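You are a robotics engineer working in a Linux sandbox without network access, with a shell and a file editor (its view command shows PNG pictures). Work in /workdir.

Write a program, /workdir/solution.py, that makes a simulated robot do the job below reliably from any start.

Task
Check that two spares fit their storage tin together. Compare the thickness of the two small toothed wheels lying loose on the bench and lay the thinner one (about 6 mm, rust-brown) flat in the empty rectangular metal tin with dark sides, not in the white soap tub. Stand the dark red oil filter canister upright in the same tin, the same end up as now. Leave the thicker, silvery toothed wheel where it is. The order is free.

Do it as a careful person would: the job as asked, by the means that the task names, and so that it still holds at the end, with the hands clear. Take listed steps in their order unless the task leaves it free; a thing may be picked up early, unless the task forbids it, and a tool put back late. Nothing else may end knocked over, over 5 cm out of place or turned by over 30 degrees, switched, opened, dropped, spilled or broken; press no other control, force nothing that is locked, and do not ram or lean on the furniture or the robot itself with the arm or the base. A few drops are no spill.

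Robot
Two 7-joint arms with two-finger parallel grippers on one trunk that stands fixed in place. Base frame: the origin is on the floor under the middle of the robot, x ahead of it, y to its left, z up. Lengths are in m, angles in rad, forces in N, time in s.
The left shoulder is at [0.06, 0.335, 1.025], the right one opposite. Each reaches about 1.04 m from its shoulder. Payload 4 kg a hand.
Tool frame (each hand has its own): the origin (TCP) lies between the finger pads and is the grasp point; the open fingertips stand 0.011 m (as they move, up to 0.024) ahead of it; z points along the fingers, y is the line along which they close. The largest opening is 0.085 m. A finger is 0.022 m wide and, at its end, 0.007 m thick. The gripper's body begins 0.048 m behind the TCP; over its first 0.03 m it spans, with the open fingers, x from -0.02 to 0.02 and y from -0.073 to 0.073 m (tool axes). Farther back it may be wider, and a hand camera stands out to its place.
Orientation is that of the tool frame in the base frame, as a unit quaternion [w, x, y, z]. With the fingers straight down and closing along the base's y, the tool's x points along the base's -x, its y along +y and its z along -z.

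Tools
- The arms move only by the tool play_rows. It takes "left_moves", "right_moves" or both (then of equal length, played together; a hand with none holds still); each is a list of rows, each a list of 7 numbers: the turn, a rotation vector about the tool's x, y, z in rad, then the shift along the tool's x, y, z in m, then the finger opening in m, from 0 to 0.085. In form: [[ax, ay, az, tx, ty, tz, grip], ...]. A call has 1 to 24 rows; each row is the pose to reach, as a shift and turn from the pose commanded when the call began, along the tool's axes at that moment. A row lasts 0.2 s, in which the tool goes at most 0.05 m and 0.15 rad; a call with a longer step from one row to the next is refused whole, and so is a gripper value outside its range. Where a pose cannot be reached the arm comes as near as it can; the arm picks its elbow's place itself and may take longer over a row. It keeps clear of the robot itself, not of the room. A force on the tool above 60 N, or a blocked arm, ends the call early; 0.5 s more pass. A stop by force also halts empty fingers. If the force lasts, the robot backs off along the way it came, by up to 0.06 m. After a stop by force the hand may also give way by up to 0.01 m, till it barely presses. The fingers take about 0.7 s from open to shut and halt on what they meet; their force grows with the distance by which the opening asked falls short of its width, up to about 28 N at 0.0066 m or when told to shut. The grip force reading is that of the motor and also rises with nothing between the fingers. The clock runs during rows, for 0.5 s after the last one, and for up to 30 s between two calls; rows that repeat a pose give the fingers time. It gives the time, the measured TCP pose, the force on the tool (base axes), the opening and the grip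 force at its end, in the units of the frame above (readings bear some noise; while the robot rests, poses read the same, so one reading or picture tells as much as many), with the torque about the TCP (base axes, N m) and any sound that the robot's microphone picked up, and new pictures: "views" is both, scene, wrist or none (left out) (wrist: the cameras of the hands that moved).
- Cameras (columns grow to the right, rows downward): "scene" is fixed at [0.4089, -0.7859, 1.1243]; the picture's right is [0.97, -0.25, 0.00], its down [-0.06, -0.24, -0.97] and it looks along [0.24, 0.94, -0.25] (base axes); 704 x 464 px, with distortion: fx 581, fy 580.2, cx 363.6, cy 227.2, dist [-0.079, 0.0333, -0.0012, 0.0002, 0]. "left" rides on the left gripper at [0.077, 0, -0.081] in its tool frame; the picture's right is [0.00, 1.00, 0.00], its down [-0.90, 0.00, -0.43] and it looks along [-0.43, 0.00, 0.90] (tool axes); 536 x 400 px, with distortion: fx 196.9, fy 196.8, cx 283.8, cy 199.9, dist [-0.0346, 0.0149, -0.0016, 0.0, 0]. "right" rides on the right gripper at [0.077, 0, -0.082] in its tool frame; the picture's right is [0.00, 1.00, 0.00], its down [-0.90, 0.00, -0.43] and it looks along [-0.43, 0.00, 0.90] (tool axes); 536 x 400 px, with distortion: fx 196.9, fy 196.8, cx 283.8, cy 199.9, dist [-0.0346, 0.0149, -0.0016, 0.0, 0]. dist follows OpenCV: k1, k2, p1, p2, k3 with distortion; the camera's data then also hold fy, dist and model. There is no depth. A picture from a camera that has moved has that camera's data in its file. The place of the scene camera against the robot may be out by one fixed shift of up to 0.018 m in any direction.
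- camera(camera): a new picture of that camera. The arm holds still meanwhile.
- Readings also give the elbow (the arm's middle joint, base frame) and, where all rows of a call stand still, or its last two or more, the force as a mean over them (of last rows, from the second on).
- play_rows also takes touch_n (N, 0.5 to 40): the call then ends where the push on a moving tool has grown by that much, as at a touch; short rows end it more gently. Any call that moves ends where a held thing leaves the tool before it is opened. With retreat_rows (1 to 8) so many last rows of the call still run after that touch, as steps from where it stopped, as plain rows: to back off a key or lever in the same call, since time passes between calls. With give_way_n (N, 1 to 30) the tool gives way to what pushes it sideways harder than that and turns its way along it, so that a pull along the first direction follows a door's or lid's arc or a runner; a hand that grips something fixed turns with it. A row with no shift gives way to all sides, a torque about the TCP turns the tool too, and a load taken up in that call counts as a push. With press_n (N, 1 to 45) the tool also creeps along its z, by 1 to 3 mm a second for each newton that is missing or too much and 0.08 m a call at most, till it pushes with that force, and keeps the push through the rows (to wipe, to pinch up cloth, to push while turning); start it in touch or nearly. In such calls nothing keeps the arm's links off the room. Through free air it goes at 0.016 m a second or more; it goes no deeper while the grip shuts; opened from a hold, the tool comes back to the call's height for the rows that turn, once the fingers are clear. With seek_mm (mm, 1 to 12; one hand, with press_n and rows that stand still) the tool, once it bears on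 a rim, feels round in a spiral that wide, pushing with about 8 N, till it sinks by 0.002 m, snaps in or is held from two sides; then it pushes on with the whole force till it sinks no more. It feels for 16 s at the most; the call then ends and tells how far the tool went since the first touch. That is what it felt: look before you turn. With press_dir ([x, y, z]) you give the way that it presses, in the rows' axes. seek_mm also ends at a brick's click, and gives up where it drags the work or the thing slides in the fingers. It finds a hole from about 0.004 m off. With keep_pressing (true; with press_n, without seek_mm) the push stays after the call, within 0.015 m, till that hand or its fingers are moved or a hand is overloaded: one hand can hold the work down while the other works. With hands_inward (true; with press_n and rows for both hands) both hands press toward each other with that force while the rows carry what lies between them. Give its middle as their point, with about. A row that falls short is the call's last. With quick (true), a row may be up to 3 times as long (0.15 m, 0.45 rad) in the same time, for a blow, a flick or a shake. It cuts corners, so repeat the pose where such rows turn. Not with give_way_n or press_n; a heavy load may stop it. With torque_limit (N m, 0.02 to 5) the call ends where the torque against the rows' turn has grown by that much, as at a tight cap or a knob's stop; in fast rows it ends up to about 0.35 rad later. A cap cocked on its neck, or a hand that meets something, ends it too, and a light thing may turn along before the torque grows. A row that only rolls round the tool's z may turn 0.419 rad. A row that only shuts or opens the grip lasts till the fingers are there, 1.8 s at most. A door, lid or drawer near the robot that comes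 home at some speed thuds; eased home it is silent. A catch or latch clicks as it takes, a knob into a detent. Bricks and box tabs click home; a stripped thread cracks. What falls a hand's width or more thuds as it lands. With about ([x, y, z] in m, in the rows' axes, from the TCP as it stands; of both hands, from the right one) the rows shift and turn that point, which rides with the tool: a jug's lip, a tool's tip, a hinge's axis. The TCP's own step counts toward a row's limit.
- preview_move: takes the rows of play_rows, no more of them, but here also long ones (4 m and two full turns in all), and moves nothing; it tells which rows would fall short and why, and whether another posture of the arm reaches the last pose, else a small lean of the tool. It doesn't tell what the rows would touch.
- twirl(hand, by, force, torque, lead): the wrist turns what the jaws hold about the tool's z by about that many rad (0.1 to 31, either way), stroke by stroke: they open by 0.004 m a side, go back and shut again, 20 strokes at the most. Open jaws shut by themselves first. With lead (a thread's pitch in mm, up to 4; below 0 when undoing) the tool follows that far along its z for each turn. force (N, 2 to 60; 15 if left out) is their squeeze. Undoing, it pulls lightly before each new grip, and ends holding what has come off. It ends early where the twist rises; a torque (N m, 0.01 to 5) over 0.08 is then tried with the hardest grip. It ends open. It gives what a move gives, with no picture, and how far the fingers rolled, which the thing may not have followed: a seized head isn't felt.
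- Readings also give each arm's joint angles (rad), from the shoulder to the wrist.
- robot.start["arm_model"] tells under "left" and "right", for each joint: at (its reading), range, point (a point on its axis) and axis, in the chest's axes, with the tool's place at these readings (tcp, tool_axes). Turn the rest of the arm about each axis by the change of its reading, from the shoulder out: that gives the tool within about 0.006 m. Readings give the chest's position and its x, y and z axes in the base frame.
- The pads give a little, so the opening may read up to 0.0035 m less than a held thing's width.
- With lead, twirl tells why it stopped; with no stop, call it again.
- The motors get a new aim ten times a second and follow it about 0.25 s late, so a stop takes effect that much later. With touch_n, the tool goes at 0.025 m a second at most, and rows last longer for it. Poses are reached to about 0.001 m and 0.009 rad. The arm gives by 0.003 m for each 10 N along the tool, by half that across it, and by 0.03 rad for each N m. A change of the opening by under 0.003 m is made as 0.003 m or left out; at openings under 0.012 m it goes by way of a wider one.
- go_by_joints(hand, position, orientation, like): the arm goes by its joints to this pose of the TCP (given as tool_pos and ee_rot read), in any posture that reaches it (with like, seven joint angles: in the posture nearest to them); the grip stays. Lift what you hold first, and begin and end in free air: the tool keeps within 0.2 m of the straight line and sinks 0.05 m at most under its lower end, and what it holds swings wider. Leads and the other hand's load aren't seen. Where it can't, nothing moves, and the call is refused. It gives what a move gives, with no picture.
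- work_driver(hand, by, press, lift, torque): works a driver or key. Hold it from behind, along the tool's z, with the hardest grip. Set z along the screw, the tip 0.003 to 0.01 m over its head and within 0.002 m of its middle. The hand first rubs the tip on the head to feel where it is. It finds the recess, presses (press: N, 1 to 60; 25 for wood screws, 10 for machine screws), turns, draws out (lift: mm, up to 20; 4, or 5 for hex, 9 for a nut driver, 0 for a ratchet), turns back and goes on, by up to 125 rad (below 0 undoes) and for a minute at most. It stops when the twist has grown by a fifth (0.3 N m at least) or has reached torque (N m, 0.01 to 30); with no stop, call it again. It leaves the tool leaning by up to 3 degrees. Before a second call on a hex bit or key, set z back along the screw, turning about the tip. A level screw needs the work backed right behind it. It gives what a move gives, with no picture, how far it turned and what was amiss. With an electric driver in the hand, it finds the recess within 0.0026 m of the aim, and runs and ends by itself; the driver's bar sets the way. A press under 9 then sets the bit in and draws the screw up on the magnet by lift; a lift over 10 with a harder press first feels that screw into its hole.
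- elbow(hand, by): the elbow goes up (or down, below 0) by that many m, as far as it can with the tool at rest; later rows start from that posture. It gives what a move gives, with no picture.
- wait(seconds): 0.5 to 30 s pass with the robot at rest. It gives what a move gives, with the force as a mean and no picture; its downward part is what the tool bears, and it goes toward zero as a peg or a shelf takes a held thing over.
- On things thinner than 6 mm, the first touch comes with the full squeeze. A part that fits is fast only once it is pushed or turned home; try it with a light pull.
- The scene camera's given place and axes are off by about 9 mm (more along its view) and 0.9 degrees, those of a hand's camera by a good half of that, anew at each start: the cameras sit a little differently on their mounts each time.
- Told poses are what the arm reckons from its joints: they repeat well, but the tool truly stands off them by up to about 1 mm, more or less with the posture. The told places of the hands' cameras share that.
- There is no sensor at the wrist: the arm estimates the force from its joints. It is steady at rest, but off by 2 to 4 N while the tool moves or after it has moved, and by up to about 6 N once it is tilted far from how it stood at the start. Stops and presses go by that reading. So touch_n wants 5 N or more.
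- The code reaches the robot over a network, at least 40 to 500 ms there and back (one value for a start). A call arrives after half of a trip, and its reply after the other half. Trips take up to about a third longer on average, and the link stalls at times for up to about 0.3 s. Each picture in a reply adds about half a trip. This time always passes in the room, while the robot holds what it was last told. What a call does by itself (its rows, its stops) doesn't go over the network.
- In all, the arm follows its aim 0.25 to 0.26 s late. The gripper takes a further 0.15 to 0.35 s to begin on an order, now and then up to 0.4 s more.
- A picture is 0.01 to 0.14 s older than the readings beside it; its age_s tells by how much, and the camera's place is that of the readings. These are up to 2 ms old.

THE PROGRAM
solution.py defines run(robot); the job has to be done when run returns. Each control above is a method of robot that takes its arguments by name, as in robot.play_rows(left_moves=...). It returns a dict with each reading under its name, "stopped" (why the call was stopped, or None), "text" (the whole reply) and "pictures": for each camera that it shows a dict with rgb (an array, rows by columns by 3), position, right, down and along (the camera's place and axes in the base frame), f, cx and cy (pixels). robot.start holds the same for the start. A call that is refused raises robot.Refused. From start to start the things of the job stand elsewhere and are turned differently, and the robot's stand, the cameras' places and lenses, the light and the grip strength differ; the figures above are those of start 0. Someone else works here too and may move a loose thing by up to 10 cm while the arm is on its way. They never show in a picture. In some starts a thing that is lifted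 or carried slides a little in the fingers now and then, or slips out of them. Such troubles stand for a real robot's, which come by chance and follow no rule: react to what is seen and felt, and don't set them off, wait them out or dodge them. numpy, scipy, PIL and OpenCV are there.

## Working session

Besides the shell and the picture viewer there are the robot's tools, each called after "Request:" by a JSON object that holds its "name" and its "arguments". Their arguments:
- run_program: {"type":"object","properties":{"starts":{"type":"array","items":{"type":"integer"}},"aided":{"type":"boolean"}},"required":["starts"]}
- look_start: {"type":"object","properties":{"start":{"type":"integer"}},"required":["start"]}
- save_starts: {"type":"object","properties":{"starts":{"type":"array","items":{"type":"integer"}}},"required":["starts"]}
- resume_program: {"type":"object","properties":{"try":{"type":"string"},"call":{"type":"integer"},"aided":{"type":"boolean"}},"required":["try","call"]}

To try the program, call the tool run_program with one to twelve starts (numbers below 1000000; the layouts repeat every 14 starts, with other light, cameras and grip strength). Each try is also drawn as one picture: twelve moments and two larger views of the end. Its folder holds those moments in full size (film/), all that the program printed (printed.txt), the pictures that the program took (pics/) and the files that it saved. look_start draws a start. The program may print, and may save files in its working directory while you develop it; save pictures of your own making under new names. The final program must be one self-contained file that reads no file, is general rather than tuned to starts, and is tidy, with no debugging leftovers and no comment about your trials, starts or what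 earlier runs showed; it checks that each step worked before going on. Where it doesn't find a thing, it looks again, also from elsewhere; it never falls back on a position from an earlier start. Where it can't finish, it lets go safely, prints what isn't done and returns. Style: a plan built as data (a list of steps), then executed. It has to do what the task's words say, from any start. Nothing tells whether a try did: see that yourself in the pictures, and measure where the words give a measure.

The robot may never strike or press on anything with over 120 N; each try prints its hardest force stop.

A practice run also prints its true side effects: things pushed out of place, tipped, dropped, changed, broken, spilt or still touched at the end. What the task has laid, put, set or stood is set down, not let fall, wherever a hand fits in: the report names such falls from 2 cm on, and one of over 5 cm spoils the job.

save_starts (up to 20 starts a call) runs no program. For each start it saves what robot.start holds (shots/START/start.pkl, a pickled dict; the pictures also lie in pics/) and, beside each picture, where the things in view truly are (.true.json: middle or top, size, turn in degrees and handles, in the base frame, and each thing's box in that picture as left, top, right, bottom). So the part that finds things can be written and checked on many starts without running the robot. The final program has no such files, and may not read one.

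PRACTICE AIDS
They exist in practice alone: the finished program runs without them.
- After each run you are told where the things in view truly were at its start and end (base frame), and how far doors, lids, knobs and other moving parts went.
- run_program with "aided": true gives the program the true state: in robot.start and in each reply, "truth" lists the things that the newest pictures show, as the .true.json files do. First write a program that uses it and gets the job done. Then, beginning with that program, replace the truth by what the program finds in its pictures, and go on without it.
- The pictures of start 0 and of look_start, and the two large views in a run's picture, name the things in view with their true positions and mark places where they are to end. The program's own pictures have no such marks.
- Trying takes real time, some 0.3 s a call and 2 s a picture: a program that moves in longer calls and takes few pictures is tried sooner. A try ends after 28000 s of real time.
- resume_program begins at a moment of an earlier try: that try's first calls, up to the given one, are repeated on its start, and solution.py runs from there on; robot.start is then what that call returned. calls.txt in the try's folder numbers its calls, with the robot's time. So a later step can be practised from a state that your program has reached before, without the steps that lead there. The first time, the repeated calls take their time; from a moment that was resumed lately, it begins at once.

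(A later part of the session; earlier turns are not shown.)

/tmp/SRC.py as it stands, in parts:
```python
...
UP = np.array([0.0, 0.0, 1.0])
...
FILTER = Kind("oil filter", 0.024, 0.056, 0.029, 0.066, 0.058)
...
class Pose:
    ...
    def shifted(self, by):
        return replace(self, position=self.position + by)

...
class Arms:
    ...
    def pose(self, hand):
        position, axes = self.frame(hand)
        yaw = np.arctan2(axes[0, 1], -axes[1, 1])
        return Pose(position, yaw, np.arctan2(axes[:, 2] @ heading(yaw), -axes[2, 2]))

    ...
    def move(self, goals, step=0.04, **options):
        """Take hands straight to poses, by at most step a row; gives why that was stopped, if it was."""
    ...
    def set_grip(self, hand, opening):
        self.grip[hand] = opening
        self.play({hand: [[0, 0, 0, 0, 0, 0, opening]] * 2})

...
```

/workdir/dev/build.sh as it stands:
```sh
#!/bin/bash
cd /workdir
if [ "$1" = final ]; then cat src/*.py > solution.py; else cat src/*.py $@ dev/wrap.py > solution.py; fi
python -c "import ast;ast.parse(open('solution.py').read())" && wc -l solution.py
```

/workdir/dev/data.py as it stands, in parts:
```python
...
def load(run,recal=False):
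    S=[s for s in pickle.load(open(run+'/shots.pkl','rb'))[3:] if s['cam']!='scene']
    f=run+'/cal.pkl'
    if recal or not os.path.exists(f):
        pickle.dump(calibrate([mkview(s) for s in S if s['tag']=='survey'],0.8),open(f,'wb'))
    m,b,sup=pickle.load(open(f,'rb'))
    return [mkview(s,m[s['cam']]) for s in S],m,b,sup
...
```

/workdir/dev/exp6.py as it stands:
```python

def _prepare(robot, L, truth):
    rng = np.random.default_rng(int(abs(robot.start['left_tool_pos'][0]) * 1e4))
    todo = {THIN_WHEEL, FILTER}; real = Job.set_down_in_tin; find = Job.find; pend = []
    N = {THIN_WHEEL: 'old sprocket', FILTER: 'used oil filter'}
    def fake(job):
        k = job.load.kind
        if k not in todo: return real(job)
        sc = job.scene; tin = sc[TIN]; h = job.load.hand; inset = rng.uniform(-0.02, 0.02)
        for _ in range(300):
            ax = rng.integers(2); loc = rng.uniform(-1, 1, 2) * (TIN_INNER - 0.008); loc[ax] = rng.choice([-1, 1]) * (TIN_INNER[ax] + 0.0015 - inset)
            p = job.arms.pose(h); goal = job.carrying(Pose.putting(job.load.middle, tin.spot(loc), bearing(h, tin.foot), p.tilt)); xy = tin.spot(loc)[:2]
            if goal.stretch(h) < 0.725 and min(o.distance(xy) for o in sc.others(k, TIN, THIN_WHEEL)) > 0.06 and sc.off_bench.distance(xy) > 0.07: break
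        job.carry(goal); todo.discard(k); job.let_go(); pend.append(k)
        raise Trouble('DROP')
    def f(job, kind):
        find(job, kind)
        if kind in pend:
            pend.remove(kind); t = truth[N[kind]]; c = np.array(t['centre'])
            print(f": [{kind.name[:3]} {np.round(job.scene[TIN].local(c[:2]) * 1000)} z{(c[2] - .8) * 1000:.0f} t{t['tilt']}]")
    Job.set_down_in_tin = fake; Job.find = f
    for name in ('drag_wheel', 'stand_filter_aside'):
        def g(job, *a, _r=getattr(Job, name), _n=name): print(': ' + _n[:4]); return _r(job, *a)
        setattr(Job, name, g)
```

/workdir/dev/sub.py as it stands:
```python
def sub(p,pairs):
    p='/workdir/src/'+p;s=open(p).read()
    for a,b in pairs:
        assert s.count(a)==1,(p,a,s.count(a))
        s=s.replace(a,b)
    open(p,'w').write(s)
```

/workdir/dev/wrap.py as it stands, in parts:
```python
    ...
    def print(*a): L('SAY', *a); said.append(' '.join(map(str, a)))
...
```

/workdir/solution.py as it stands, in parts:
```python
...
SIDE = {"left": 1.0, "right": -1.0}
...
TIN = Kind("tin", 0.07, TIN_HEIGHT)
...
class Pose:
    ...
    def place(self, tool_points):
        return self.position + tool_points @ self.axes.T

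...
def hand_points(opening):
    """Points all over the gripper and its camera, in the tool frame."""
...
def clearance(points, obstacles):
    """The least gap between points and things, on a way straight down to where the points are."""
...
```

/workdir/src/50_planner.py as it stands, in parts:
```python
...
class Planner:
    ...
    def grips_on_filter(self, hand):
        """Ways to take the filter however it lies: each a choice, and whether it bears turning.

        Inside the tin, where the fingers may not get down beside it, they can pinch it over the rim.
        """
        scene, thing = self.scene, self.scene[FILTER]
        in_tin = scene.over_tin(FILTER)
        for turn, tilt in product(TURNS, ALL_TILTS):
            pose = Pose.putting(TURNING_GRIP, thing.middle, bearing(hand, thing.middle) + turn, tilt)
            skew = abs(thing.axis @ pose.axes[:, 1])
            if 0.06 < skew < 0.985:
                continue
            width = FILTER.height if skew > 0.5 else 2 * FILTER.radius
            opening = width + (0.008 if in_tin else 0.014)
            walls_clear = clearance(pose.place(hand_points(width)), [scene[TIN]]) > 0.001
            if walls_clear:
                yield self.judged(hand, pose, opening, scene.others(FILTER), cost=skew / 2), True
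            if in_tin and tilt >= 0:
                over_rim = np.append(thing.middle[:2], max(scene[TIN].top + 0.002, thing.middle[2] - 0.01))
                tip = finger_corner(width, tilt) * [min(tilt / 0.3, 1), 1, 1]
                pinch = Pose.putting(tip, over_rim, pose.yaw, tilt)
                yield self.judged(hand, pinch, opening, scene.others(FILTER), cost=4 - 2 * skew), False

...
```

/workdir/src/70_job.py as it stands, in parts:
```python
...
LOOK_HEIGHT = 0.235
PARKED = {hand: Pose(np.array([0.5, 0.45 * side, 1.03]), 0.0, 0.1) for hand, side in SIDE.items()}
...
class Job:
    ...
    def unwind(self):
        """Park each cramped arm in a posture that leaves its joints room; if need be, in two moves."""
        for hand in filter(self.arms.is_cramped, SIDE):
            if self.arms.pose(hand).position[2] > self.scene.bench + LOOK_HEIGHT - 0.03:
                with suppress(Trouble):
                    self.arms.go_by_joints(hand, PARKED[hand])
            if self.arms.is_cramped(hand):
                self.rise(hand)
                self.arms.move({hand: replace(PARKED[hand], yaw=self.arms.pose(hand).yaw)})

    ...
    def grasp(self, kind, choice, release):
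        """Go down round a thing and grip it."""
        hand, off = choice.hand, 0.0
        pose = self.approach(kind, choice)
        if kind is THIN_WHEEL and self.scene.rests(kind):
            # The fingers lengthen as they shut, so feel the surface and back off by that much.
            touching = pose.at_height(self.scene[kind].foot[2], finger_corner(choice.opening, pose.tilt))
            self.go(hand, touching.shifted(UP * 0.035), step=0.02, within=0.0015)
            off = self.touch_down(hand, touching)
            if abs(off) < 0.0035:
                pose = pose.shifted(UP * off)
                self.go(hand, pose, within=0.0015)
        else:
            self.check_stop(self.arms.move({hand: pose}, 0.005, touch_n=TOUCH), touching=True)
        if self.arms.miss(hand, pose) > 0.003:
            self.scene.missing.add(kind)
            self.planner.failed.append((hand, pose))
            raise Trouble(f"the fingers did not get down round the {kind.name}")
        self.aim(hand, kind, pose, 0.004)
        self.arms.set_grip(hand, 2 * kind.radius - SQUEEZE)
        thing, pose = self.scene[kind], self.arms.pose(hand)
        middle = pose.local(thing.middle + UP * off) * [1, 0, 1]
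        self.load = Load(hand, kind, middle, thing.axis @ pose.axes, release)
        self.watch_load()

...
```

```bash
cd /workdir/dev && python - <<'E'
from sub import sub
sub('70_job.py',[
("            if abs(off) < 0.0035:\n","            if -0.008 < off < 0.0035:\n"),
])
open('exp8.py','w').write(open('exp6.py').read().replace("def _prepare(","def _prepare6(")+'''

def _prepare(robot, L, truth):
    _prepare6(robot, L, truth)
    rng = np.random.default_rng(int(abs(robot.start['left_tool_pos'][1]) * 1e4))
    real = Job.lift; todo = {'put_in_tin', 'stand_filter_aside'}
    def f(job):
        import traceback
        caller = traceback.extract_stack()[-2].name
        if job.load.kind is FILTER and caller in todo:
            todo.discard(caller); h = job.load.hand; g = job.arms.grip[h]; d = rng.uniform(0.010, 0.017)
            print(': sag%.0f' % (d * 1000))
            job.arms.set_grip(h, job.load.release); job.arms.move({h: job.arms.pose(h).shifted(UP * d)}); job.arms.set_grip(h, g)
        return real(job)
    Job.lift = f
''')
E
cd /workdir && dev/build.sh dev/exp8.py
```

```text
1801 solution.py
```

Request:
{"name": "run_program", "arguments": {"starts": [42,43,44,45,46,47,55], "aided": true}}

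```text
start 42: the program ran to its end; ended at 535 s after 320 calls; force stops 0; side effects: none; picture: runs/024_start42/film.png
truly, at the start (base frame, m): old sprocket middle [0.607, -0.265, 0.803], turned -174.0 degrees; bolt tray top [0.73, -0.19, 0.804], turned -111.0 degrees; used oil filter middle [0.732, 0.123, 0.828], turned 56.0 degrees; gear wheel middle [0.65, -0.07, 0.806], turned -90.0 degrees; tin of bolts middle [0.73, -0.19, 0.814], turned -111.0 degrees
truly, at the end (base frame, m): old sprocket middle [0.733, -0.218, 0.807], turned -174.0 degrees; bolt tray top [0.73, -0.19, 0.804], turned -111.0 degrees; used oil filter middle [0.733, -0.163, 0.832], turned 143.0 degrees; tin of bolts middle [0.73, -0.19, 0.814], turned -111.0 degrees; thirteenth length of the rear tyre bead middle [0.917, 0.405, 0.898], turned to -0.0 degrees (shut 0.0, open 85.0)
truly, parts that move: left bench drawer slides from 0 (shut) to 330 (open) mm: 0 at the start, 0 to 0 on the way, 0 at the end; fourteenth length of the rear tyre bead turns from 0 (shut) to 85 (open) degrees: -0 at the start, -0 to -0 on the way, -0 at the end; fifteenth length of the rear tyre bead turns from 0 (shut) to 85 (open) degrees: -0 at the start, -0 to -0 on the way, -0 at the end; thirteenth length of the rear tyre bead turns from 0 (shut) to 85 (open) degrees: -0 at the start, -0 to -0 on the way, -0 at the end; twelfth length of the rear tyre bead turns from 0 (shut) to 85 (open) degrees: -0 at the start, -0 to -0 on the way, -0 at the end; right bench drawer slides from 0 (shut) to 330 (open) mm: 0 at the start, 0 to 0 on the way, 0 at the end
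t=535 views=122 J J  5/11 mm. W moved. W slipped. DROP. [thi [-32. -22.] z20 t34] drag sag12 F slid in the fingers. F slipped. F slipped. DROP. [oil [-196. -119.] z24 t90] stan sag13 F slid in the fingers. stan stan F slipped. stan F slipped. stan DONE

start 43: the program ran to its end; ended at 444 s after 199 calls; force stops 0; side effects: none; picture: runs/024_start43/film.png
truly, at the start (base frame, m): old sprocket middle [0.632, -0.217, 0.803], turned -34.0 degrees; bolt tray top [0.757, 0.074, 0.804], turned -83.0 degrees; used oil filter middle [0.627, 0.304, 0.828], turned 11.0 degrees; gear wheel middle [0.65, -0.02, 0.806], turned -90.0 degrees; tin of bolts middle [0.757, 0.074, 0.814], turned -83.0 degrees
truly, at the end (base frame, m): old sprocket middle [0.768, 0.045, 0.807], turned -19.0 degrees; bolt tray top [0.758, 0.074, 0.804], turned -83.0 degrees; used oil filter middle [0.75, 0.098, 0.832], turned 159.0 degrees; thirteenth length of the rear tyre bead middle [0.917, 0.454, 0.898], turned to -0.0 degrees (shut 0.0, open 85.0); twelfth length of the rear tyre bead middle [0.917, 0.545, 0.898], turned to -0.0 degrees (shut 0.0, open 85.0)
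truly, parts that move: left bench drawer slides from 0 (shut) to 330 (open) mm: 0 at the start, 0 to 0 on the way, 0 at the end; thirteenth length of the rear tyre bead turns from 0 (shut) to 85 (open) degrees: -0 at the start, -0 to -0 on the way, -0 at the end; twelfth length of the rear tyre bead turns from 0 (shut) to 85 (open) degrees: -0 at the start, -0 to -0 on the way, -0 at the end; fourteenth length of the rear tyre bead turns from 0 (shut) to 85 (open) degrees: -0 at the start, -0 to -0 on the way, -0 at the end; fifteenth length of the rear tyre bead turns from 0 (shut) to 85 (open) degrees: -0 at the start, -0 to -0 on the way, -0 at the end; right bench drawer slides from 0 (shut) to 330 (open) mm: 0 at the start, 0 to 0 on the way, 0 at the end
t=443 views=74 J J  5/11 mm. DROP. [thi [-37.  -8.] z19 t32] drag F moved. sag15 F slid in the fingers. DROP. [oil [ 29. 109.] z24 t90] stan sag15 F slid in the fingers. stan DONE

start 44: the program ran to its end; ended at 466 s after 245 calls; force stops 0; side effects: none; picture: runs/024_start44/film.png
truly, at the start (base frame, m): old sprocket middle [0.703, -0.165, 0.803], turned 159.0 degrees; bolt tray top [0.852, -0.054, 0.804], turned 180.0 degrees; used oil filter middle [0.892, 0.289, 0.828], turned 49.0 degrees
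truly, at the end (base frame, m): old sprocket middle [0.883, -0.063, 0.807], turned 179.0 degrees; bolt tray top [0.852, -0.054, 0.804], turned 180.0 degrees; used oil filter middle [0.829, -0.05, 0.832], turned 152.0 degrees
truly, parts that move: left bench drawer slides from 0 (shut) to 330 (open) mm: 0 at the start, 0 to 0 on the way, 0 at the end; thirteenth length of the rear tyre bead turns from 0 (shut) to 85 (open) degrees: -0 at the start, -0 to -0 on the way, -0 at the end; fourteenth length of the rear tyre bead turns from 0 (shut) to 85 (open) degrees: -0 at the start, -0 to -0 on the way, -0 at the end; fifteenth length of the rear tyre bead turns from 0 (shut) to 85 (open) degrees: -0 at the start, -0 to -0 on the way, -0 at the end; sixteenth length of the rear tyre bead turns from 0 (shut) to 85 (open) degrees: -0 at the start, -0 to -0 on the way, -0 at the end; twelfth length of the rear tyre bead turns from 0 (shut) to 85 (open) degrees: -0 at the start, -0 to -0 on the way, -0 at the end; first length of the rear tyre bead turns from 0 (shut) to 85 (open) degrees: -0 at the start, -0 to -0 on the way, -0 at the end; eleventh length of the rear tyre bead turns from 0 (shut) to 85 (open) degrees: -0 at the start, -0 to -0 on the way, -0 at the end
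t=465 views=94 J J  7/12 mm. W moved. W slipped. DROP. [thi [31. -9.] z7 t0] sag12 F slid in the fingers. DROP. [oil [  9. 112.] z24 t90] stan sag13 F slid in the fingers. stan F slipped. stan F slipped. stan DONE

start 45: the program ran to its end; ended at 467 s after 288 calls; force stops 0; side effects: none; picture: runs/024_start45/film.png
truly, at the start (base frame, m): old sprocket middle [0.72, -0.18, 0.803], turned -100.0 degrees; bolt tray top [0.847, 0.239, 0.804], turned -175.0 degrees; used oil filter middle [0.771, 0.098, 0.828], turned -161.0 degrees
truly, at the end (base frame, m): old sprocket middle [0.877, 0.241, 0.807], turned -72.0 degrees; bolt tray top [0.847, 0.239, 0.804], turned -175.0 degrees; used oil filter middle [0.822, 0.228, 0.832], turned -161.0 degrees
truly, parts that move: left bench drawer slides from 0 (shut) to 330 (open) mm: 0 at the start, 0 to 0 on the way, 0 at the end; thirteenth length of the rear tyre bead turns from 0 (shut) to 85 (open) degrees: -0 at the start, -0 to -0 on the way, -0 at the end; fourteenth length of the rear tyre bead turns from 0 (shut) to 85 (open) degrees: -0 at the start, -0 to -0 on the way, -0 at the end; fifteenth length of the rear tyre bead turns from 0 (shut) to 85 (open) degrees: -0 at the start, -0 to -0 on the way, -0 at the end; twelfth length of the rear tyre bead turns from 0 (shut) to 85 (open) degrees: -0 at the start, -0 to -0 on the way, -0 at the end; eleventh length of the rear tyre bead turns from 0 (shut) to 85 (open) degrees: -0 at the start, -0 to -0 on the way, -0 at the end
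t=467 views=107 J J  6/12 mm. W slipped. W slipped. DROP. [thi [  6. -20.] z19 t33] drag drag sag15 F slid in the fingers. DROP. [oil [-6. 17.] z32 t82] stan sag14 F slipped. stan stan stan DONE

start 46: the program ran to its end; ended at 493 s after 285 calls; force stops 0; side effects: none; picture: runs/024_start46/film.png
truly, at the start (base frame, m): old sprocket middle [0.742, -0.289, 0.803], turned 31.0 degrees; bolt tray top [0.822, 0.093, 0.804], turned 85.0 degrees; used oil filter middle [0.809, 0.241, 0.828], turned 94.0 degrees
truly, at the end (base frame, m): old sprocket middle [0.829, 0.123, 0.807], turned 45.0 degrees; bolt tray top [0.824, 0.092, 0.804], turned 85.0 degrees; used oil filter middle [0.829, 0.067, 0.832], turned 95.0 degrees
truly, parts that move: left bench drawer slides from 0 (shut) to 330 (open) mm: 0 at the start, 0 to 0 on the way, 0 at the end; right bench drawer slides from 0 (shut) to 330 (open) mm: 0 at the start, 0 to 0 on the way, 0 at the end; thirteenth length of the rear tyre bead turns from 0 (shut) to 85 (open) degrees: -0 at the start, -0 to -0 on the way, -0 at the end; twelfth length of the rear tyre bead turns from 0 (shut) to 85 (open) degrees: -0 at the start, -0 to -0 on the way, -0 at the end; fourteenth length of the rear tyre bead turns from 0 (shut) to 85 (open) degrees: -0 at the start, -0 to -0 on the way, -0 at the end; fifteenth length of the rear tyre bead turns from 0 (shut) to 85 (open) degrees: -0 at the start, -0 to -0 on the way, -0 at the end
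t=493 views=108 J J  7/12 mm. DROP. [thi [25. 55.] z20 t48] drag W slipped. W slipped. drag sag17 F slid in the fingers. DROP. [oil [ -8. -13.] z31 t82] stan sag14 F slid in the fingers. stan stan DONE

start 47: the program ran to its end; ended at 456 s after 224 calls; force stops 0; side effects: none; picture: runs/024_start47/film.png
truly, at the start (base frame, m): old sprocket middle [0.655, -0.367, 0.803], turned -119.0 degrees; bolt tray top [0.771, -0.052, 0.804], turned -49.0 degrees; used oil filter middle [0.673, 0.167, 0.828], turned -9.0 degrees; gear wheel middle [0.65, -0.07, 0.806], turned -90.0 degrees
truly, at the end (base frame, m): old sprocket middle [0.791, -0.082, 0.807], turned -99.0 degrees; bolt tray top [0.766, -0.06, 0.804], turned -46.0 degrees; used oil filter middle [0.747, -0.047, 0.832], turned -2.0 degrees; thirteenth length of the rear tyre bead middle [0.917, 0.404, 0.898], turned to -0.0 degrees (shut 0.0, open 85.0); twelfth length of the rear tyre bead middle [0.917, 0.495, 0.898], turned to -0.0 degrees (shut 0.0, open 85.0)
truly, parts that move: left bench drawer slides from 0 (shut) to 330 (open) mm: 0 at the start, 0 to 0 on the way, 0 at the end; twelfth length of the rear tyre bead turns from 0 (shut) to 85 (open) degrees: -0 at the start, -0 to -0 on the way, -0 at the end; thirteenth length of the rear tyre bead turns from 0 (shut) to 85 (open) degrees: -0 at the start, -0 to -0 on the way, -0 at the end; fourteenth length of the rear tyre bead turns from 0 (shut) to 85 (open) degrees: -0 at the start, -0 to -0 on the way, -0 at the end; fifteenth length of the rear tyre bead turns from 0 (shut) to 85 (open) degrees: -0 at the start, -0 to -0 on the way, -0 at the end; sixteenth length of the rear tyre bead turns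 from 0 (shut) to 85 (open) degrees: -0 at the start, -0 to -0 on the way, -0 at the end; right bench drawer slides from 0 (shut) to 330 (open) mm: 0 at the start, 0 to 0 on the way, 0 at the end
t=456 views=82 J J  5/12 mm. W slipped. DROP. [thi [-2. 13.] z7 t0] drag sag14 F slid in the fingers. DROP. [oil [4. 7.] z31 t83] stan sag14 F slipped. stan stan DONE

start 55: the program ran to its end; ended at 353 s after 207 calls; force stops 0; side effects: none; picture: runs/024_start55/film.png
truly, at the start (base frame, m): old sprocket middle [0.72, -0.342, 0.803], turned -111.0 degrees; bolt tray top [0.677, 0.04, 0.804], turned -6.0 degrees; used oil filter middle [0.682, 0.228, 0.828], turned -33.0 degrees; tin of bolts middle [0.677, 0.04, 0.814], turned -6.0 degrees; gear wheel middle [0.7, -0.07, 0.806], turned -90.0 degrees
truly, at the end (base frame, m): old sprocket middle [0.698, 0.024, 0.807], turned -75.0 degrees; bolt tray top [0.677, 0.041, 0.804], turned -6.0 degrees; used oil filter middle [0.652, 0.053, 0.832], turned 101.0 degrees
truly, parts that move: fourteenth length of the rear tyre bead turns from 0 (shut) to 85 (open) degrees: -0 at the start, -0 to -0 on the way, -0 at the end; thirteenth length of the rear tyre bead turns from 0 (shut) to 85 (open) degrees: -0 at the start, -0 to -0 on the way, -0 at the end; left bench drawer slides from 0 (shut) to 330 (open) mm: 0 at the start, 0 to 0 on the way, 0 at the end; fifteenth length of the rear tyre bead turns from 0 (shut) to 85 (open) degrees: -0 at the start, -0 to -0 on the way, -0 at the end; twelfth length of the rear tyre bead turns from 0 (shut) to 85 (open) degrees: -0 at the start, -0 to -0 on the way, -0 at the end; eleventh length of the rear tyre bead turns from 0 (shut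) to 85 (open) degrees: -0 at the start, -0 to -0 on the way, -0 at the end; right bench drawer slides from 0 (shut) to 330 (open) mm: 0 at the start, 0 to 0 on the way, 0 at the end
t=352 views=80 J J  7/12 mm. W slipped. the right arm fell short of a pose. sag12 F slipped. DROP. [oil [-21.   4.] z34 t89] stan sag12 F slid in the fingers. stan F slipped. stan F slipped. DONE
```

```bash
cd /workdir; grep -v "VIEW" runs/024_start55/log.txt | grep -B9 -A9 "fell short of a pose" | cut -c1-330; for d in runs/024*; do grep "SEEN oil" $d/log.txt | tail -1; done; grep -c "out of reach" runs/02[34]*/log.txt; python - <<'E'
import glob,re,numpy as np
Q={'left':[],'right':[]}
for f in sorted(glob.glob('/workdir/runs/02[34]*/log.txt')):
    for l in open(f):
        m=re.search(r' (left|right) .* q \[([^]]*)\]',l)
        if m: Q[m[1]].append(np.array(m[2].split(),float))
for h in Q: print(h,np.min(Q[h],0),np.max(Q[h],0))
E
```

```text
 104.3 grasp right 3 [ 0.7204 -0.3443  0.8215] [-1.  0.] w 0.058 F [-3.0, 1.3, -0.4] str 0.669 q [-0.02  1.04  0.02  0.87 -0.01  1.23  0.01] 
 104.3    SEEN thin wheel [ 0.7211 -0.3443  0.803 ] match 0.72 lean 0 err [ 1.1 -1.3 -0. ] 0
 106.3 grasp/set_grip right 2 [ 0.7204 -0.3443  0.8215] [-1.  0.] w 0.0477 F [-2.9, 1.4, -0.4] str 0.669 q [-0.02  1.04  0.02  0.87 -0.01  1.23  0.01] 
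 106.3    LOAD thin wheel moved [0. 0. 0.] shown True err [ 1.1 -0.3 -0.3] 0
 108.4 lift right 7 [ 0.7201 -0.3439  0.8631] [-1.  0.] w 0.0477 F [-4.1, -1.9, -1.1] str 0.676 q [-0.02  1.    0.02  0.81 -0.01  1.32  0.01] 
 108.4    LOAD thin wheel moved [0. 0. 0.] shown True err [ 0.8  0.1 -0.7] 0
 113.2 carry right 20 [ 0.6949 -0.0002  0.8631] [31.  -0.1] w 0.0471 F [-1.1, -0.1, 1.2] str 0.733 q [ 0.47  1.28 -0.04  0.2   0.04  1.66  0.06] 
 114.4 carry right 3 [0.6949 0.0016 0.8627] [31.5 -0.1] w 0.0471 F [-2.0, -0.1, 0.5] str 0.734 q [ 0.48  1.29 -0.04  0.19  0.04  1.67  0.07] 
 115.6 carry right 3 [0.6943 0.0009 0.8636] [31.5 -0.1] w 0.0471 F [-2.2, -1.2, 0.4] str 0.733 q [ 0.48  1.28 -0.05  0.21  0.04  1.66  0.07] 
 115.6 SAY Trying to lay the thin wheel flat in the tin: the right arm fell short of a pose.
 117.3 back_off/set_down/touch_down right 10 [0.6949 0.0005 0.8497] [31.5 -0. ] w 0.0471 F [-1.8, -0.3, 1.7] str 0.731 q [ 0.48  1.27 -0.04  0.28  0.05  1.6   0.06] STOP row 6 ( the force on the tool changed by as muc
 118.9 back_off/set_down/let_go/set_grip right 2 [0.6949 0.0005 0.8496] [31.5 -0. ] w 0.0511 F [-1.9, -0.2, 1.8] str 0.731 q [ 0.48  1.27 -0.04  0.28  0.05  1.6   0.06] 
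 120.4 back_off/set_down/let_go/rise right 5 [ 0.6929 -0.0004  0.8699] [31.5 -0.1] w 0.0511 F [-1.9, -0.5, 0.9] str 0.733 q [ 0.47  1.26 -0.04  0.23  0.04  1.66  0.07] 
 122.0 back_off/set_down/let_go/rise right 5 [ 0.6793 -0.008   0.93  ] [31.5  0.2] w 0.0511 F [-1.7, -2.0, 0.8] str 0.731 q [ 0.47  1.16 -0.05  0.26  0.04  1.72  0.07] 
 124.7 find/inspect/travel right 8 [ 0.6718 -0.0801  0.9232] [27.5 36.1] w 0.0851 F [-1.5, -0.9, 0.5] str 0.504 q [ 0.26  0.61 -0.14  1.66  0.    0.26  0.13] 
 126.6 find/inspect/travel right 6 [0.6148 0.0269 0.9238] [28.1 36. ] w 0.0851 F [-0.7, -1.4, 1.3] str 0.504 q [ 0.67  0.59  0.1   1.67  0.01  0.26 -0.12] 
 126.6    SEEN tin [0.6781 0.0393 0.8145] match 0.42 yaw 173.4 err [ 1.1 -0.7  0.5] 0
 126.6    SEEN thin wheel [0.6988 0.0222 0.807 ] match 0.77 lean 0 err [ 0.8 -1.8 -0. ] 0
 138.1 grasp/approach/travel right 15 [ 0.4992 -0.4504  1.0302] [-0.1  5.7] w 0.0851 F [-2.1, -1.5, 0.2] str 0.527 q [-0.12  0.3   0.24  1.56 -0.11  1.19  0.37] 
 529.4    SEEN oil filter [ 0.7322 -0.1622  0.8319] match 0.75 lean 0 err [-0.8  0.8 -0.1] 0
 437.3    SEEN oil filter [0.7507 0.098  0.8326] match 0.77 lean 0 err [0.7 0.  0.6] 0
 459.3    SEEN oil filter [ 0.8282 -0.0508  0.8324] match 0.82 lean 0 err [-0.8 -0.8  0.4] 0
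 462.2    SEEN oil filter [0.8215 0.2277 0.8325] match 0.83 lean 0 err [-0.5 -0.3  0.5] 0
 487.7    SEEN oil filter [0.8298 0.0677 0.8314] match 0.80 lean 0 err [ 0.8  0.7 -0.6] 0
 449.6    SEEN oil filter [ 0.7469 -0.0466  0.8316] match 0.77 lean 0 err [-0.1  0.4 -0.4] 0
 347.0    SEEN oil filter [0.6534 0.0526 0.832 ] match 0.81 lean 0 err [ 1.4 -0.4 -0. ] 0
runs/023_start0/log.txt:0
runs/023_start124/log.txt:0
runs/023_start4228/log.txt:0
runs/023_start7531/log.txt:0
runs/024_start42/log.txt:0
runs/024_start43/log.txt:0
runs/024_start44/log.txt:0
runs/024_start45/log.txt:0
runs/024_start46/log.txt:0
runs/024_start47/log.txt:0
runs/024_start55/log.txt:0
left [-0.85  0.3  -0.87  0.23 -0.63 -0.68 -1.52] [0.83 1.26 0.56 2.31 0.97 1.73 1.56]
right [-0.91  0.3  -1.06  0.19 -0.62 -0.89 -1.82] [1.36 1.36 0.88 2.41 1.14 2.01 1.42]
```

```bash
cd /workdir/dev && python - <<'E'
from sub import sub
sub('70_job.py',[
("""        \"\"\"Park each cramped arm in a posture that leaves its joints room; if need be, in two moves.\"\"\"
        for hand in filter(self.arms.is_cramped, SIDE):
            if self.arms.pose(hand).position[2] > self.scene.bench + LOOK_HEIGHT - 0.03:
""","""        \"\"\"Park each cramped arm in a roomy posture; one that is low, or can't, is first drawn back.\"\"\"
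        for hand in filter(self.arms.is_cramped, SIDE):
            if self.arms.pose(hand).position[2] > PARKED[hand].position[2] - 0.03:
"""),
])
sub('50_planner.py',[
("""            walls_clear = clearance(pose.place(hand_points(width)), [scene[TIN]]) > 0.001
            if walls_clear:
""","""            if clearance(pose.place(hand_points(width)), [scene[TIN]]) > 0.001:     # shut, they pinch no wall
"""),
])
E
cd /workdir && dev/build.sh final && awk 'length>110{print FILENAME":"FNR": "length}' src/*.py; python -c "import solution"; cp solution.py dev/final_v2.py
```

```text
1701 solution.py
```

Request:
{"name": "run_program", "arguments": {"starts": [200,201,202,203,204,205,206,207,208,209,210,211]}}

```text
start 200: the program ran to its end; ended at 188 s after 92 calls; force stops 0; side effects: none; picture: runs/025_start200/film.png
truly, at the start (base frame, m): old sprocket middle [0.742, -0.289, 0.803], turned 31.0 degrees; bolt tray top [0.822, 0.093, 0.804], turned 85.0 degrees; used oil filter middle [0.809, 0.241, 0.828], turned 94.0 degrees
truly, at the end (base frame, m): old sprocket middle [0.836, 0.107, 0.807], turned 40.0 degrees; bolt tray top [0.822, 0.093, 0.804], turned 85.0 degrees; used oil filter middle [0.81, 0.064, 0.832], turned 81.0 degrees
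truly, parts that move: left bench drawer slides from 0 (shut) to 330 (open) mm: 0 at the start, 0 to 0 on the way, 0 at the end; thirteenth length of the rear tyre bead turns from 0 (shut) to 85 (open) degrees: -0 at the start, -0 to -0 on the way, -0 at the end; right bench drawer slides from 0 (shut) to 330 (open) mm: 0 at the start, 0 to 0 on the way, 0 at the end
The brown wheel is about 6 mm thick, the silvery one about 11 mm.
Trying to lay the thin wheel flat in the tin: the thin wheel is not where it was.
The thin wheel and the oil filter fit in the tin together.

start 201: the program ran to its end; ended at 154 s after 75 calls; force stops 0; side effects: none; picture: runs/025_start201/film.png
truly, at the start (base frame, m): old sprocket middle [0.655, -0.367, 0.803], turned -119.0 degrees; bolt tray top [0.771, -0.052, 0.804], turned -49.0 degrees; used oil filter middle [0.673, 0.167, 0.828], turned -9.0 degrees; gear wheel middle [0.65, -0.07, 0.806], turned -90.0 degrees
truly, at the end (base frame, m): old sprocket middle [0.77, -0.033, 0.807], turned -84.0 degrees; bolt tray top [0.771, -0.052, 0.804], turned -49.0 degrees; used oil filter middle [0.782, -0.082, 0.832], turned -29.0 degrees; thirteenth length of the rear tyre bead middle [0.917, 0.405, 0.898], turned to -0.0 degrees (shut 0.0, open 85.0); twelfth length of the rear tyre bead middle [0.917, 0.495, 0.898], turned to -0.0 degrees (shut 0.0, open 85.0)
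truly, parts that move: left bench drawer slides from 0 (shut) to 330 (open) mm: 0 at the start, 0 to 0 on the way, 0 at the end; twelfth length of the rear tyre bead turns from 0 (shut) to 85 (open) degrees: -0 at the start, -0 to -0 on the way, -0 at the end; thirteenth length of the rear tyre bead turns from 0 (shut) to 85 (open) degrees: -0 at the start, -0 to -0 on the way, -0 at the end; fourteenth length of the rear tyre bead turns from 0 (shut) to 85 (open) degrees: -0 at the start, -0 to -0 on the way, -0 at the end; fifteenth length of the rear tyre bead turns from 0 (shut) to 85 (open) degrees: -0 at the start, -0 to -0 on the way, -0 at the end; sixteenth length of the rear tyre bead turns from 0 (shut) to 85 (open) degrees: -0 at the start, -0 to -0 on the way, -0 at the end; eleventh length of the rear tyre bead turns from 0 (shut) to 85 (open) degrees: -0 at the start, -0 to -0 on the way, -0 at the end; right bench drawer slides from 0 (shut) to 330 (open) mm: 0 at the start, 0 to 0 on the way, 0 at the end
The brown wheel is about 7 mm thick, the silvery one about 12 mm.
The thin wheel and the oil filter fit in the tin together.

start 202: the program ran to its end; ended at 177 s after 92 calls; force stops 0; side effects: none; picture: runs/025_start202/film.png
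truly, at the start (base frame, m): old sprocket middle [0.723, -0.316, 0.803], turned 171.0 degrees; bolt tray top [0.808, 0.12, 0.804], turned 122.0 degrees; used oil filter middle [0.863, 0.242, 0.828], turned -137.0 degrees; tin of bolts middle [0.808, 0.12, 0.814], turned 122.0 degrees
truly, at the end (base frame, m): old sprocket middle [0.812, 0.139, 0.807], turned -151.0 degrees; bolt tray top [0.808, 0.12, 0.804], turned 122.0 degrees; used oil filter middle [0.815, 0.088, 0.832], turned -150.0 degrees; gear wheel middle [0.7, -0.12, 0.806], turned -90.0 degrees
truly, parts that move: thirteenth length of the rear tyre bead turns from 0 (shut) to 85 (open) degrees: -0 at the start, -0 to -0 on the way, -0 at the end; fourteenth length of the rear tyre bead turns from 0 (shut) to 85 (open) degrees: -0 at the start, -0 to -0 on the way, -0 at the end; left bench drawer slides from 0 (shut) to 330 (open) mm: 0 at the start, 0 to 0 on the way, 0 at the end; twelfth length of the rear tyre bead turns from 0 (shut) to 85 (open) degrees: -0 at the start, -0 to -0 on the way, -0 at the end; fifteenth length of the rear tyre bead turns from 0 (shut) to 85 (open) degrees: -0 at the start, -0 to -0 on the way, -0 at the end; eleventh length of the rear tyre bead turns from 0 (shut) to 85 (open) degrees: -0 at the start, -0 to -0 on the way, -0 at the end; right bench drawer slides from 0 (shut) to 330 (open) mm: 0 at the start, 0 to 0 on the way, 0 at the end; tenth length of the rear tyre bead turns from 0 (shut) to 85 (open) degrees: -0 at the start, -0 to -0 on the way, -0 at the end
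The brown wheel is about 6 mm thick, the silvery one about 12 mm.
Trying to lay the thin wheel flat in the tin: the thin wheel is not where it was.
The thin wheel and the oil filter fit in the tin together.

start 203: the program ran to its end; ended at 152 s after 76 calls; force stops 0; side effects: none; picture: runs/025_start203/film.png
truly, at the start (base frame, m): old sprocket middle [0.733, -0.237, 0.803], turned 122.0 degrees; bolt tray top [0.812, -0.056, 0.804], turned -4.0 degrees; used oil filter middle [0.838, 0.216, 0.828], turned 11.0 degrees; gear wheel middle [0.7, -0.02, 0.806], turned -90.0 degrees; tin of bolts middle [0.812, -0.056, 0.814], turned -4.0 degrees
truly, at the end (base frame, m): old sprocket middle [0.793, -0.055, 0.807], turned 155.0 degrees; bolt tray top [0.812, -0.056, 0.804], turned -4.0 degrees; used oil filter middle [0.843, -0.046, 0.832], turned -5.0 degrees
truly, parts that move: thirteenth length of the rear tyre bead turns from 0 (shut) to 85 (open) degrees: -0 at the start, -0 to -0 on the way, -0 at the end; left bench drawer slides from 0 (shut) to 330 (open) mm: 0 at the start, 0 to 0 on the way, 0 at the end; fifteenth length of the rear tyre bead turns from 0 (shut) to 85 (open) degrees: -0 at the start, -0 to -0 on the way, -0 at the end; fourteenth length of the rear tyre bead turns from 0 (shut) to 85 (open) degrees: -0 at the start, -0 to -0 on the way, -0 at the end
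The brown wheel is about 5 mm thick, the silvery one about 10 mm.
The thin wheel and the oil filter fit in the tin together.

start 204: the program ran to its end; ended at 199 s after 111 calls; force stops 0; side effects: none; picture: runs/025_start204/film.png
truly, at the start (base frame, m): old sprocket middle [0.808, -0.338, 0.803], turned -19.0 degrees; bolt tray top [0.838, -0.016, 0.804], turned 79.0 degrees; used oil filter middle [0.69, 0.086, 0.828], turned -61.0 degrees
truly, at the end (base frame, m): old sprocket middle [0.849, -0.033, 0.807], turned -52.0 degrees; used oil filter middle [0.832, 0.015, 0.832], turned -63.0 degrees; gear wheel middle [0.7, -0.12, 0.806], turned -90.0 degrees
truly, parts that move: thirteenth length of the rear tyre bead turns from 0 (shut) to 85 (open) degrees: -0 at the start, -0 to -0 on the way, -0 at the end; fourteenth length of the rear tyre bead turns from 0 (shut) to 85 (open) degrees: -0 at the start, -0 to -0 on the way, -0 at the end; left bench drawer slides from 0 (shut) to 330 (open) mm: 0 at the start, 0 to 0 on the way, 0 at the end; twelfth length of the rear tyre bead turns from 0 (shut) to 85 (open) degrees: -0 at the start, -0 to -0 on the way, -0 at the end; new inner tube valve pin slides from 0 (shut) to 2 (open) mm: -0 at the start, -0 to -0 on the way, -0 at the end; fifteenth length of the rear tyre bead turns from 0 (shut) to 85 (open) degrees: -0 at the start, -0 to -0 on the way, -0 at the end
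The brown wheel is about 5 mm thick, the silvery one about 12 mm.
Trying to lay the thin wheel flat in the tin: the thin wheel slipped out of the fingers.
Trying to lay the thin wheel flat in the tin: the thin wheel is not where it was.
The thin wheel and the oil filter fit in the tin together.

start 205: the program ran to its end; ended at 188 s after 91 calls; force stops 0; side effects: none; picture: runs/025_start205/film.png
truly, at the start (base frame, m): old sprocket middle [0.892, -0.347, 0.803], turned 133.0 degrees; bolt tray top [0.767, -0.003, 0.804], turned -83.0 degrees; used oil filter middle [0.852, 0.114, 0.828], turned 167.0 degrees
truly, at the end (base frame, m): old sprocket middle [0.782, -0.015, 0.807], turned 146.0 degrees; used oil filter middle [0.752, 0.025, 0.832], turned 159.0 degrees
truly, parts that move: thirteenth length of the rear tyre bead turns from 0 (shut) to 85 (open) degrees: -0 at the start, -0 to -0 on the way, -0 at the end; left bench drawer slides from 0 (shut) to 330 (open) mm: 0 at the start, 0 to 0 on the way, 0 at the end; fourteenth length of the rear tyre bead turns from 0 (shut) to 85 (open) degrees: -0 at the start, -0 to -0 on the way, -0 at the end; twelfth length of the rear tyre bead turns from 0 (shut) to 85 (open) degrees: -0 at the start, -0 to -0 on the way, -0 at the end; new inner tube valve pin slides from 0 (shut) to 2 (open) mm: -0 at the start, -0 to -0 on the way, -0 at the end
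The brown wheel is about 7 mm thick, the silvery one about 12 mm.
Trying to lay the thin wheel flat in the tin: the thin wheel is not where it was.
The thin wheel and the oil filter fit in the tin together.

start 206: the program ran to its end; ended at 287 s after 131 calls; force stops 0; side effects: none; picture: runs/025_start206/film.png
truly, at the start (base frame, m): old sprocket middle [0.89, -0.285, 0.803], turned -91.0 degrees; bolt tray top [0.881, 0.062, 0.804], turned -122.0 degrees; used oil filter middle [0.833, 0.321, 0.828], turned 11.0 degrees
truly, at the end (base frame, m): old sprocket middle [0.901, 0.068, 0.807], turned -72.0 degrees; bolt tray top [0.881, 0.062, 0.804], turned -122.0 degrees; used oil filter middle [0.856, 0.042, 0.832], turned -14.0 degrees
truly, parts that move: fourteenth length of the rear tyre bead turns from 0 (shut) to 85 (open) degrees: -0 at the start, -0 to -0 on the way, -0 at the end; left bench drawer slides from 0 (shut) to 330 (open) mm: 0 at the start, 0 to 0 on the way, 0 at the end; thirteenth length of the rear tyre bead turns from 0 (shut) to 85 (open) degrees: -0 at the start, -0 to -0 on the way, -0 at the end; fifteenth length of the rear tyre bead turns from 0 (shut) to 85 (open) degrees: -0 at the start, -0 to -0 on the way, -0 at the end; twelfth length of the rear tyre bead turns from 0 (shut) to 85 (open) degrees: -0 at the start, -0 to -0 on the way, -0 at the end
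The brown wheel is about 6 mm thick, the silvery one about 12 mm.
Trying to lay the thin wheel flat in the tin: the thin wheel slipped out of the fingers.
Trying to stand the filter upright in the tin: the oil filter slipped out of the fingers.
Trying to stand the filter upright in the tin: the oil filter slipped out of the fingers.
The thin wheel and the oil filter fit in the tin together.

start 207: the program ran to its end; ended at 222 s after 116 calls; force stops 0; side effects: none; picture: runs/025_start207/film.png
truly, at the start (base frame, m): old sprocket middle [0.655, -0.258, 0.803], turned -152.0 degrees; bolt tray top [0.772, 0.07, 0.804], turned -173.0 degrees; used oil filter middle [0.69, 0.171, 0.828], turned -140.0 degrees; gear wheel middle [0.7, -0.12, 0.806], turned -90.0 degrees; tin of bolts middle [0.772, 0.07, 0.814], turned -173.0 degrees
truly, at the end (base frame, m): old sprocket middle [0.759, 0.055, 0.807], turned 152.0 degrees; bolt tray top [0.772, 0.07, 0.804], turned -173.0 degrees; used oil filter middle [0.8, 0.085, 0.832], turned -144.0 degrees; gear wheel middle [0.7, -0.12, 0.806], turned -90.0 degrees
truly, parts that move: left bench drawer slides from 0 (shut) to 330 (open) mm: 0 at the start, 0 to 0 on the way, 0 at the end; fifteenth length of the rear tyre bead turns from 0 (shut) to 85 (open) degrees: -0 at the start, -0 to -0 on the way, -0 at the end; thirteenth length of the rear tyre bead turns from 0 (shut) to 85 (open) degrees: -0 at the start, -0 to -0 on the way, -0 at the end; twelfth length of the rear tyre bead turns from 0 (shut) to 85 (open) degrees: -0 at the start, -0 to -0 on the way, -0 at the end; fourteenth length of the rear tyre bead turns from 0 (shut) to 85 (open) degrees: -0 at the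 start, -0 to -0 on the way, -0 at the end; eleventh length of the rear tyre bead turns from 0 (shut) to 85 (open) degrees: -0 at the start, -0 to -0 on the way, -0 at the end; right bench drawer slides from 0 (shut) to 330 (open) mm: 0 at the start, 0 to 0 on the way, 0 at the end
The brown wheel is about 7 mm thick, the silvery one about 12 mm.
Trying to lay the thin wheel flat in the tin: the thin wheel is not where it was.
Trying to lay the thin wheel flat in the tin: the thin wheel slipped out of the fingers.
The thin wheel and the oil filter fit in the tin together.

start 208: the program ran to its end; ended at 150 s after 76 calls; force stops 0; side effects: none; picture: runs/025_start208/film.png
truly, at the start (base frame, m): old sprocket middle [0.648, 0.013, 0.803], turned -141.0 degrees; bolt tray top [0.717, 0.176, 0.804], turned 32.0 degrees; used oil filter middle [0.65, 0.29, 0.828], turned 45.0 degrees; gear wheel middle [0.65, -0.07, 0.806], turned -90.0 degrees
truly, at the end (base frame, m): old sprocket middle [0.736, 0.187, 0.807], turned -121.0 degrees; bolt tray top [0.717, 0.176, 0.804], turned 32.0 degrees; used oil filter middle [0.699, 0.151, 0.832], turned 35.0 degrees; tin of bolts middle [0.717, 0.176, 0.814], turned 32.0 degrees; twelfth length of the rear tyre bead middle [0.917, 0.495, 0.898], turned to -0.0 degrees (shut 0.0, open 85.0); thirteenth length of the rear tyre bead middle [0.917, 0.404, 0.898], turned to -0.0 degrees (shut 0.0, open 85.0)
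truly, parts that move: left bench drawer slides from 0 (shut) to 330 (open) mm: 0 at the start, 0 to 0 on the way, 0 at the end; thirteenth length of the rear tyre bead turns from 0 (shut) to 85 (open) degrees: -0 at the start, -0 to -0 on the way, -0 at the end; twelfth length of the rear tyre bead turns from 0 (shut) to 85 (open) degrees: -0 at the start, -0 to -0 on the way, -0 at the end; fourteenth length of the rear tyre bead turns from 0 (shut) to 85 (open) degrees: -0 at the start, -0 to -0 on the way, -0 at the end; fifteenth length of the rear tyre bead turns from 0 (shut) to 85 (open) degrees: -0 at the start, -0 to -0 on the way, -0 at the end; sixteenth length of the rear tyre bead turns from 0 (shut) to 85 (open) degrees: -0 at the start, -0 to -0 on the way, -0 at the end
The brown wheel is about 6 mm thick, the silvery one about 12 mm.
The thin wheel and the oil filter fit in the tin together.

start 209: the program ran to its end; ended at 183 s after 98 calls; force stops 0; side effects: none; picture: runs/025_start209/film.png
truly, at the start (base frame, m): old sprocket middle [0.72, -0.342, 0.803], turned -111.0 degrees; used oil filter middle [0.682, 0.228, 0.828], turned -33.0 degrees; tin of bolts middle [0.677, 0.04, 0.814], turned -6.0 degrees; gear wheel middle [0.7, -0.07, 0.806], turned -90.0 degrees
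truly, at the end (base frame, m): old sprocket middle [0.661, 0.029, 0.807], turned -28.0 degrees; bolt tray top [0.677, 0.04, 0.804], turned -6.0 degrees; used oil filter middle [0.707, 0.047, 0.832], turned -48.0 degrees
truly, parts that move: fourteenth length of the rear tyre bead turns from 0 (shut) to 85 (open) degrees: -0 at the start, -0 to -0 on the way, -0 at the end; thirteenth length of the rear tyre bead turns from 0 (shut) to 85 (open) degrees: -0 at the start, -0 to -0 on the way, -0 at the end; left bench drawer slides from 0 (shut) to 330 (open) mm: 0 at the start, 0 to 0 on the way, 0 at the end; fifteenth length of the rear tyre bead turns from 0 (shut) to 85 (open) degrees: -0 at the start, -0 to -0 on the way, -0 at the end; twelfth length of the rear tyre bead turns from 0 (shut) to 85 (open) degrees: -0 at the start, -0 to -0 on the way, -0 at the end; eleventh length of the rear tyre bead turns from 0 (shut) to 85 (open) degrees: -0 at the start, -0 to -0 on the way, -0 at the end; right bench drawer slides from 0 (shut) to 330 (open) mm: 0 at the start, 0 to 0 on the way, 0 at the end
The brown wheel is about 7 mm thick, the silvery one about 12 mm.
Trying to lay the thin wheel flat in the tin: the thin wheel slipped out of the fingers.
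The thin wheel and the oil filter fit in the tin together.

start 210: the program ran to its end; ended at 308 s after 155 calls; force stops 0; side effects: none; picture: runs/025_start210/film.png
truly, at the start (base frame, m): old sprocket middle [0.607, -0.265, 0.803], turned -174.0 degrees; bolt tray top [0.73, -0.19, 0.804], turned -111.0 degrees; used oil filter middle [0.732, 0.123, 0.828], turned 56.0 degrees; gear wheel middle [0.65, -0.07, 0.806], turned -90.0 degrees; tin of bolts middle [0.73, -0.19, 0.814], turned -111.0 degrees
truly, at the end (base frame, m): old sprocket middle [0.722, -0.21, 0.807], turned -150.0 degrees; bolt tray top [0.73, -0.19, 0.804], turned -111.0 degrees; used oil filter middle [0.751, -0.166, 0.832], turned 38.0 degrees; tin of bolts middle [0.73, -0.19, 0.814], turned -111.0 degrees
truly, parts that move: left bench drawer slides from 0 (shut) to 330 (open) mm: 0 at the start, 0 to 0 on the way, 0 at the end; thirteenth length of the rear tyre bead turns from 0 (shut) to 85 (open) degrees: -0 at the start, -0 to -0 on the way, -0 at the end; fourteenth length of the rear tyre bead turns from 0 (shut) to 85 (open) degrees: -0 at the start, -0 to -0 on the way, -0 at the end; fifteenth length of the rear tyre bead turns from 0 (shut) to 85 (open) degrees: -0 at the start, -0 to -0 on the way, -0 at the end; twelfth length of the rear tyre bead turns from 0 (shut) to 85 (open) degrees: -0 at the start, -0 to -0 on the way, -0 at the end; new inner tube valve pin slides from 0 (shut) to 2 (open) mm: -0 at the start, -0 to -0 on the way, -0 at the end
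The brown wheel is about 6 mm thick, the silvery one about 12 mm.
Trying to lay the thin wheel flat in the tin: the thin wheel slipped out of the fingers.
Trying to lay the thin wheel flat in the tin: the thin wheel slipped out of the fingers.
Trying to stand the filter upright in the tin: the oil filter is not where it was.
Trying to stand the filter upright in the tin: the oil filter slipped out of the fingers.
Trying to stand the filter upright in the tin: the oil filter slipped out of the fingers.
The thin wheel and the oil filter fit in the tin together.

start 211: the program ran to its end; ended at 158 s after 77 calls; force stops 0; side effects: none; picture: runs/025_start211/film.png
truly, at the start (base frame, m): old sprocket middle [0.632, -0.217, 0.803], turned -34.0 degrees; bolt tray top [0.757, 0.074, 0.804], turned -83.0 degrees; used oil filter middle [0.627, 0.304, 0.828], turned 11.0 degrees; gear wheel middle [0.65, -0.02, 0.806], turned -90.0 degrees; tin of bolts middle [0.757, 0.074, 0.814], turned -83.0 degrees
truly, at the end (base frame, m): old sprocket middle [0.743, 0.087, 0.807], turned -5.0 degrees; bolt tray top [0.757, 0.074, 0.804], turned -83.0 degrees; used oil filter middle [0.773, 0.046, 0.832], turned -9.0 degrees; thirteenth length of the rear tyre bead middle [0.917, 0.454, 0.898], turned to -0.0 degrees (shut 0.0, open 85.0); twelfth length of the rear tyre bead middle [0.917, 0.545, 0.898], turned to -0.0 degrees (shut 0.0, open 85.0)
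truly, parts that move: left bench drawer slides from 0 (shut) to 330 (open) mm: 0 at the start, 0 to 0 on the way, 0 at the end; thirteenth length of the rear tyre bead turns from 0 (shut) to 85 (open) degrees: -0 at the start, -0 to -0 on the way, -0 at the end; twelfth length of the rear tyre bead turns from 0 (shut) to 85 (open) degrees: -0 at the start, -0 to -0 on the way, -0 at the end; fourteenth length of the rear tyre bead turns from 0 (shut) to 85 (open) degrees: -0 at the start, -0 to -0 on the way, -0 at the end; fifteenth length of the rear tyre bead turns from 0 (shut) to 85 (open) degrees: -0 at the start, -0 to -0 on the way, -0 at the end; eleventh length of the rear tyre bead turns from 0 (shut) to 85 (open) degrees: -0 at the start, -0 to -0 on the way, -0 at the end; right bench drawer slides from 0 (shut) to 330 (open) mm: 0 at the start, 0 to 0 on the way, 0 at the end
The brown wheel is about 6 mm thick, the silvery one about 12 mm.
The thin wheel and the oil filter fit in the tin together.
```

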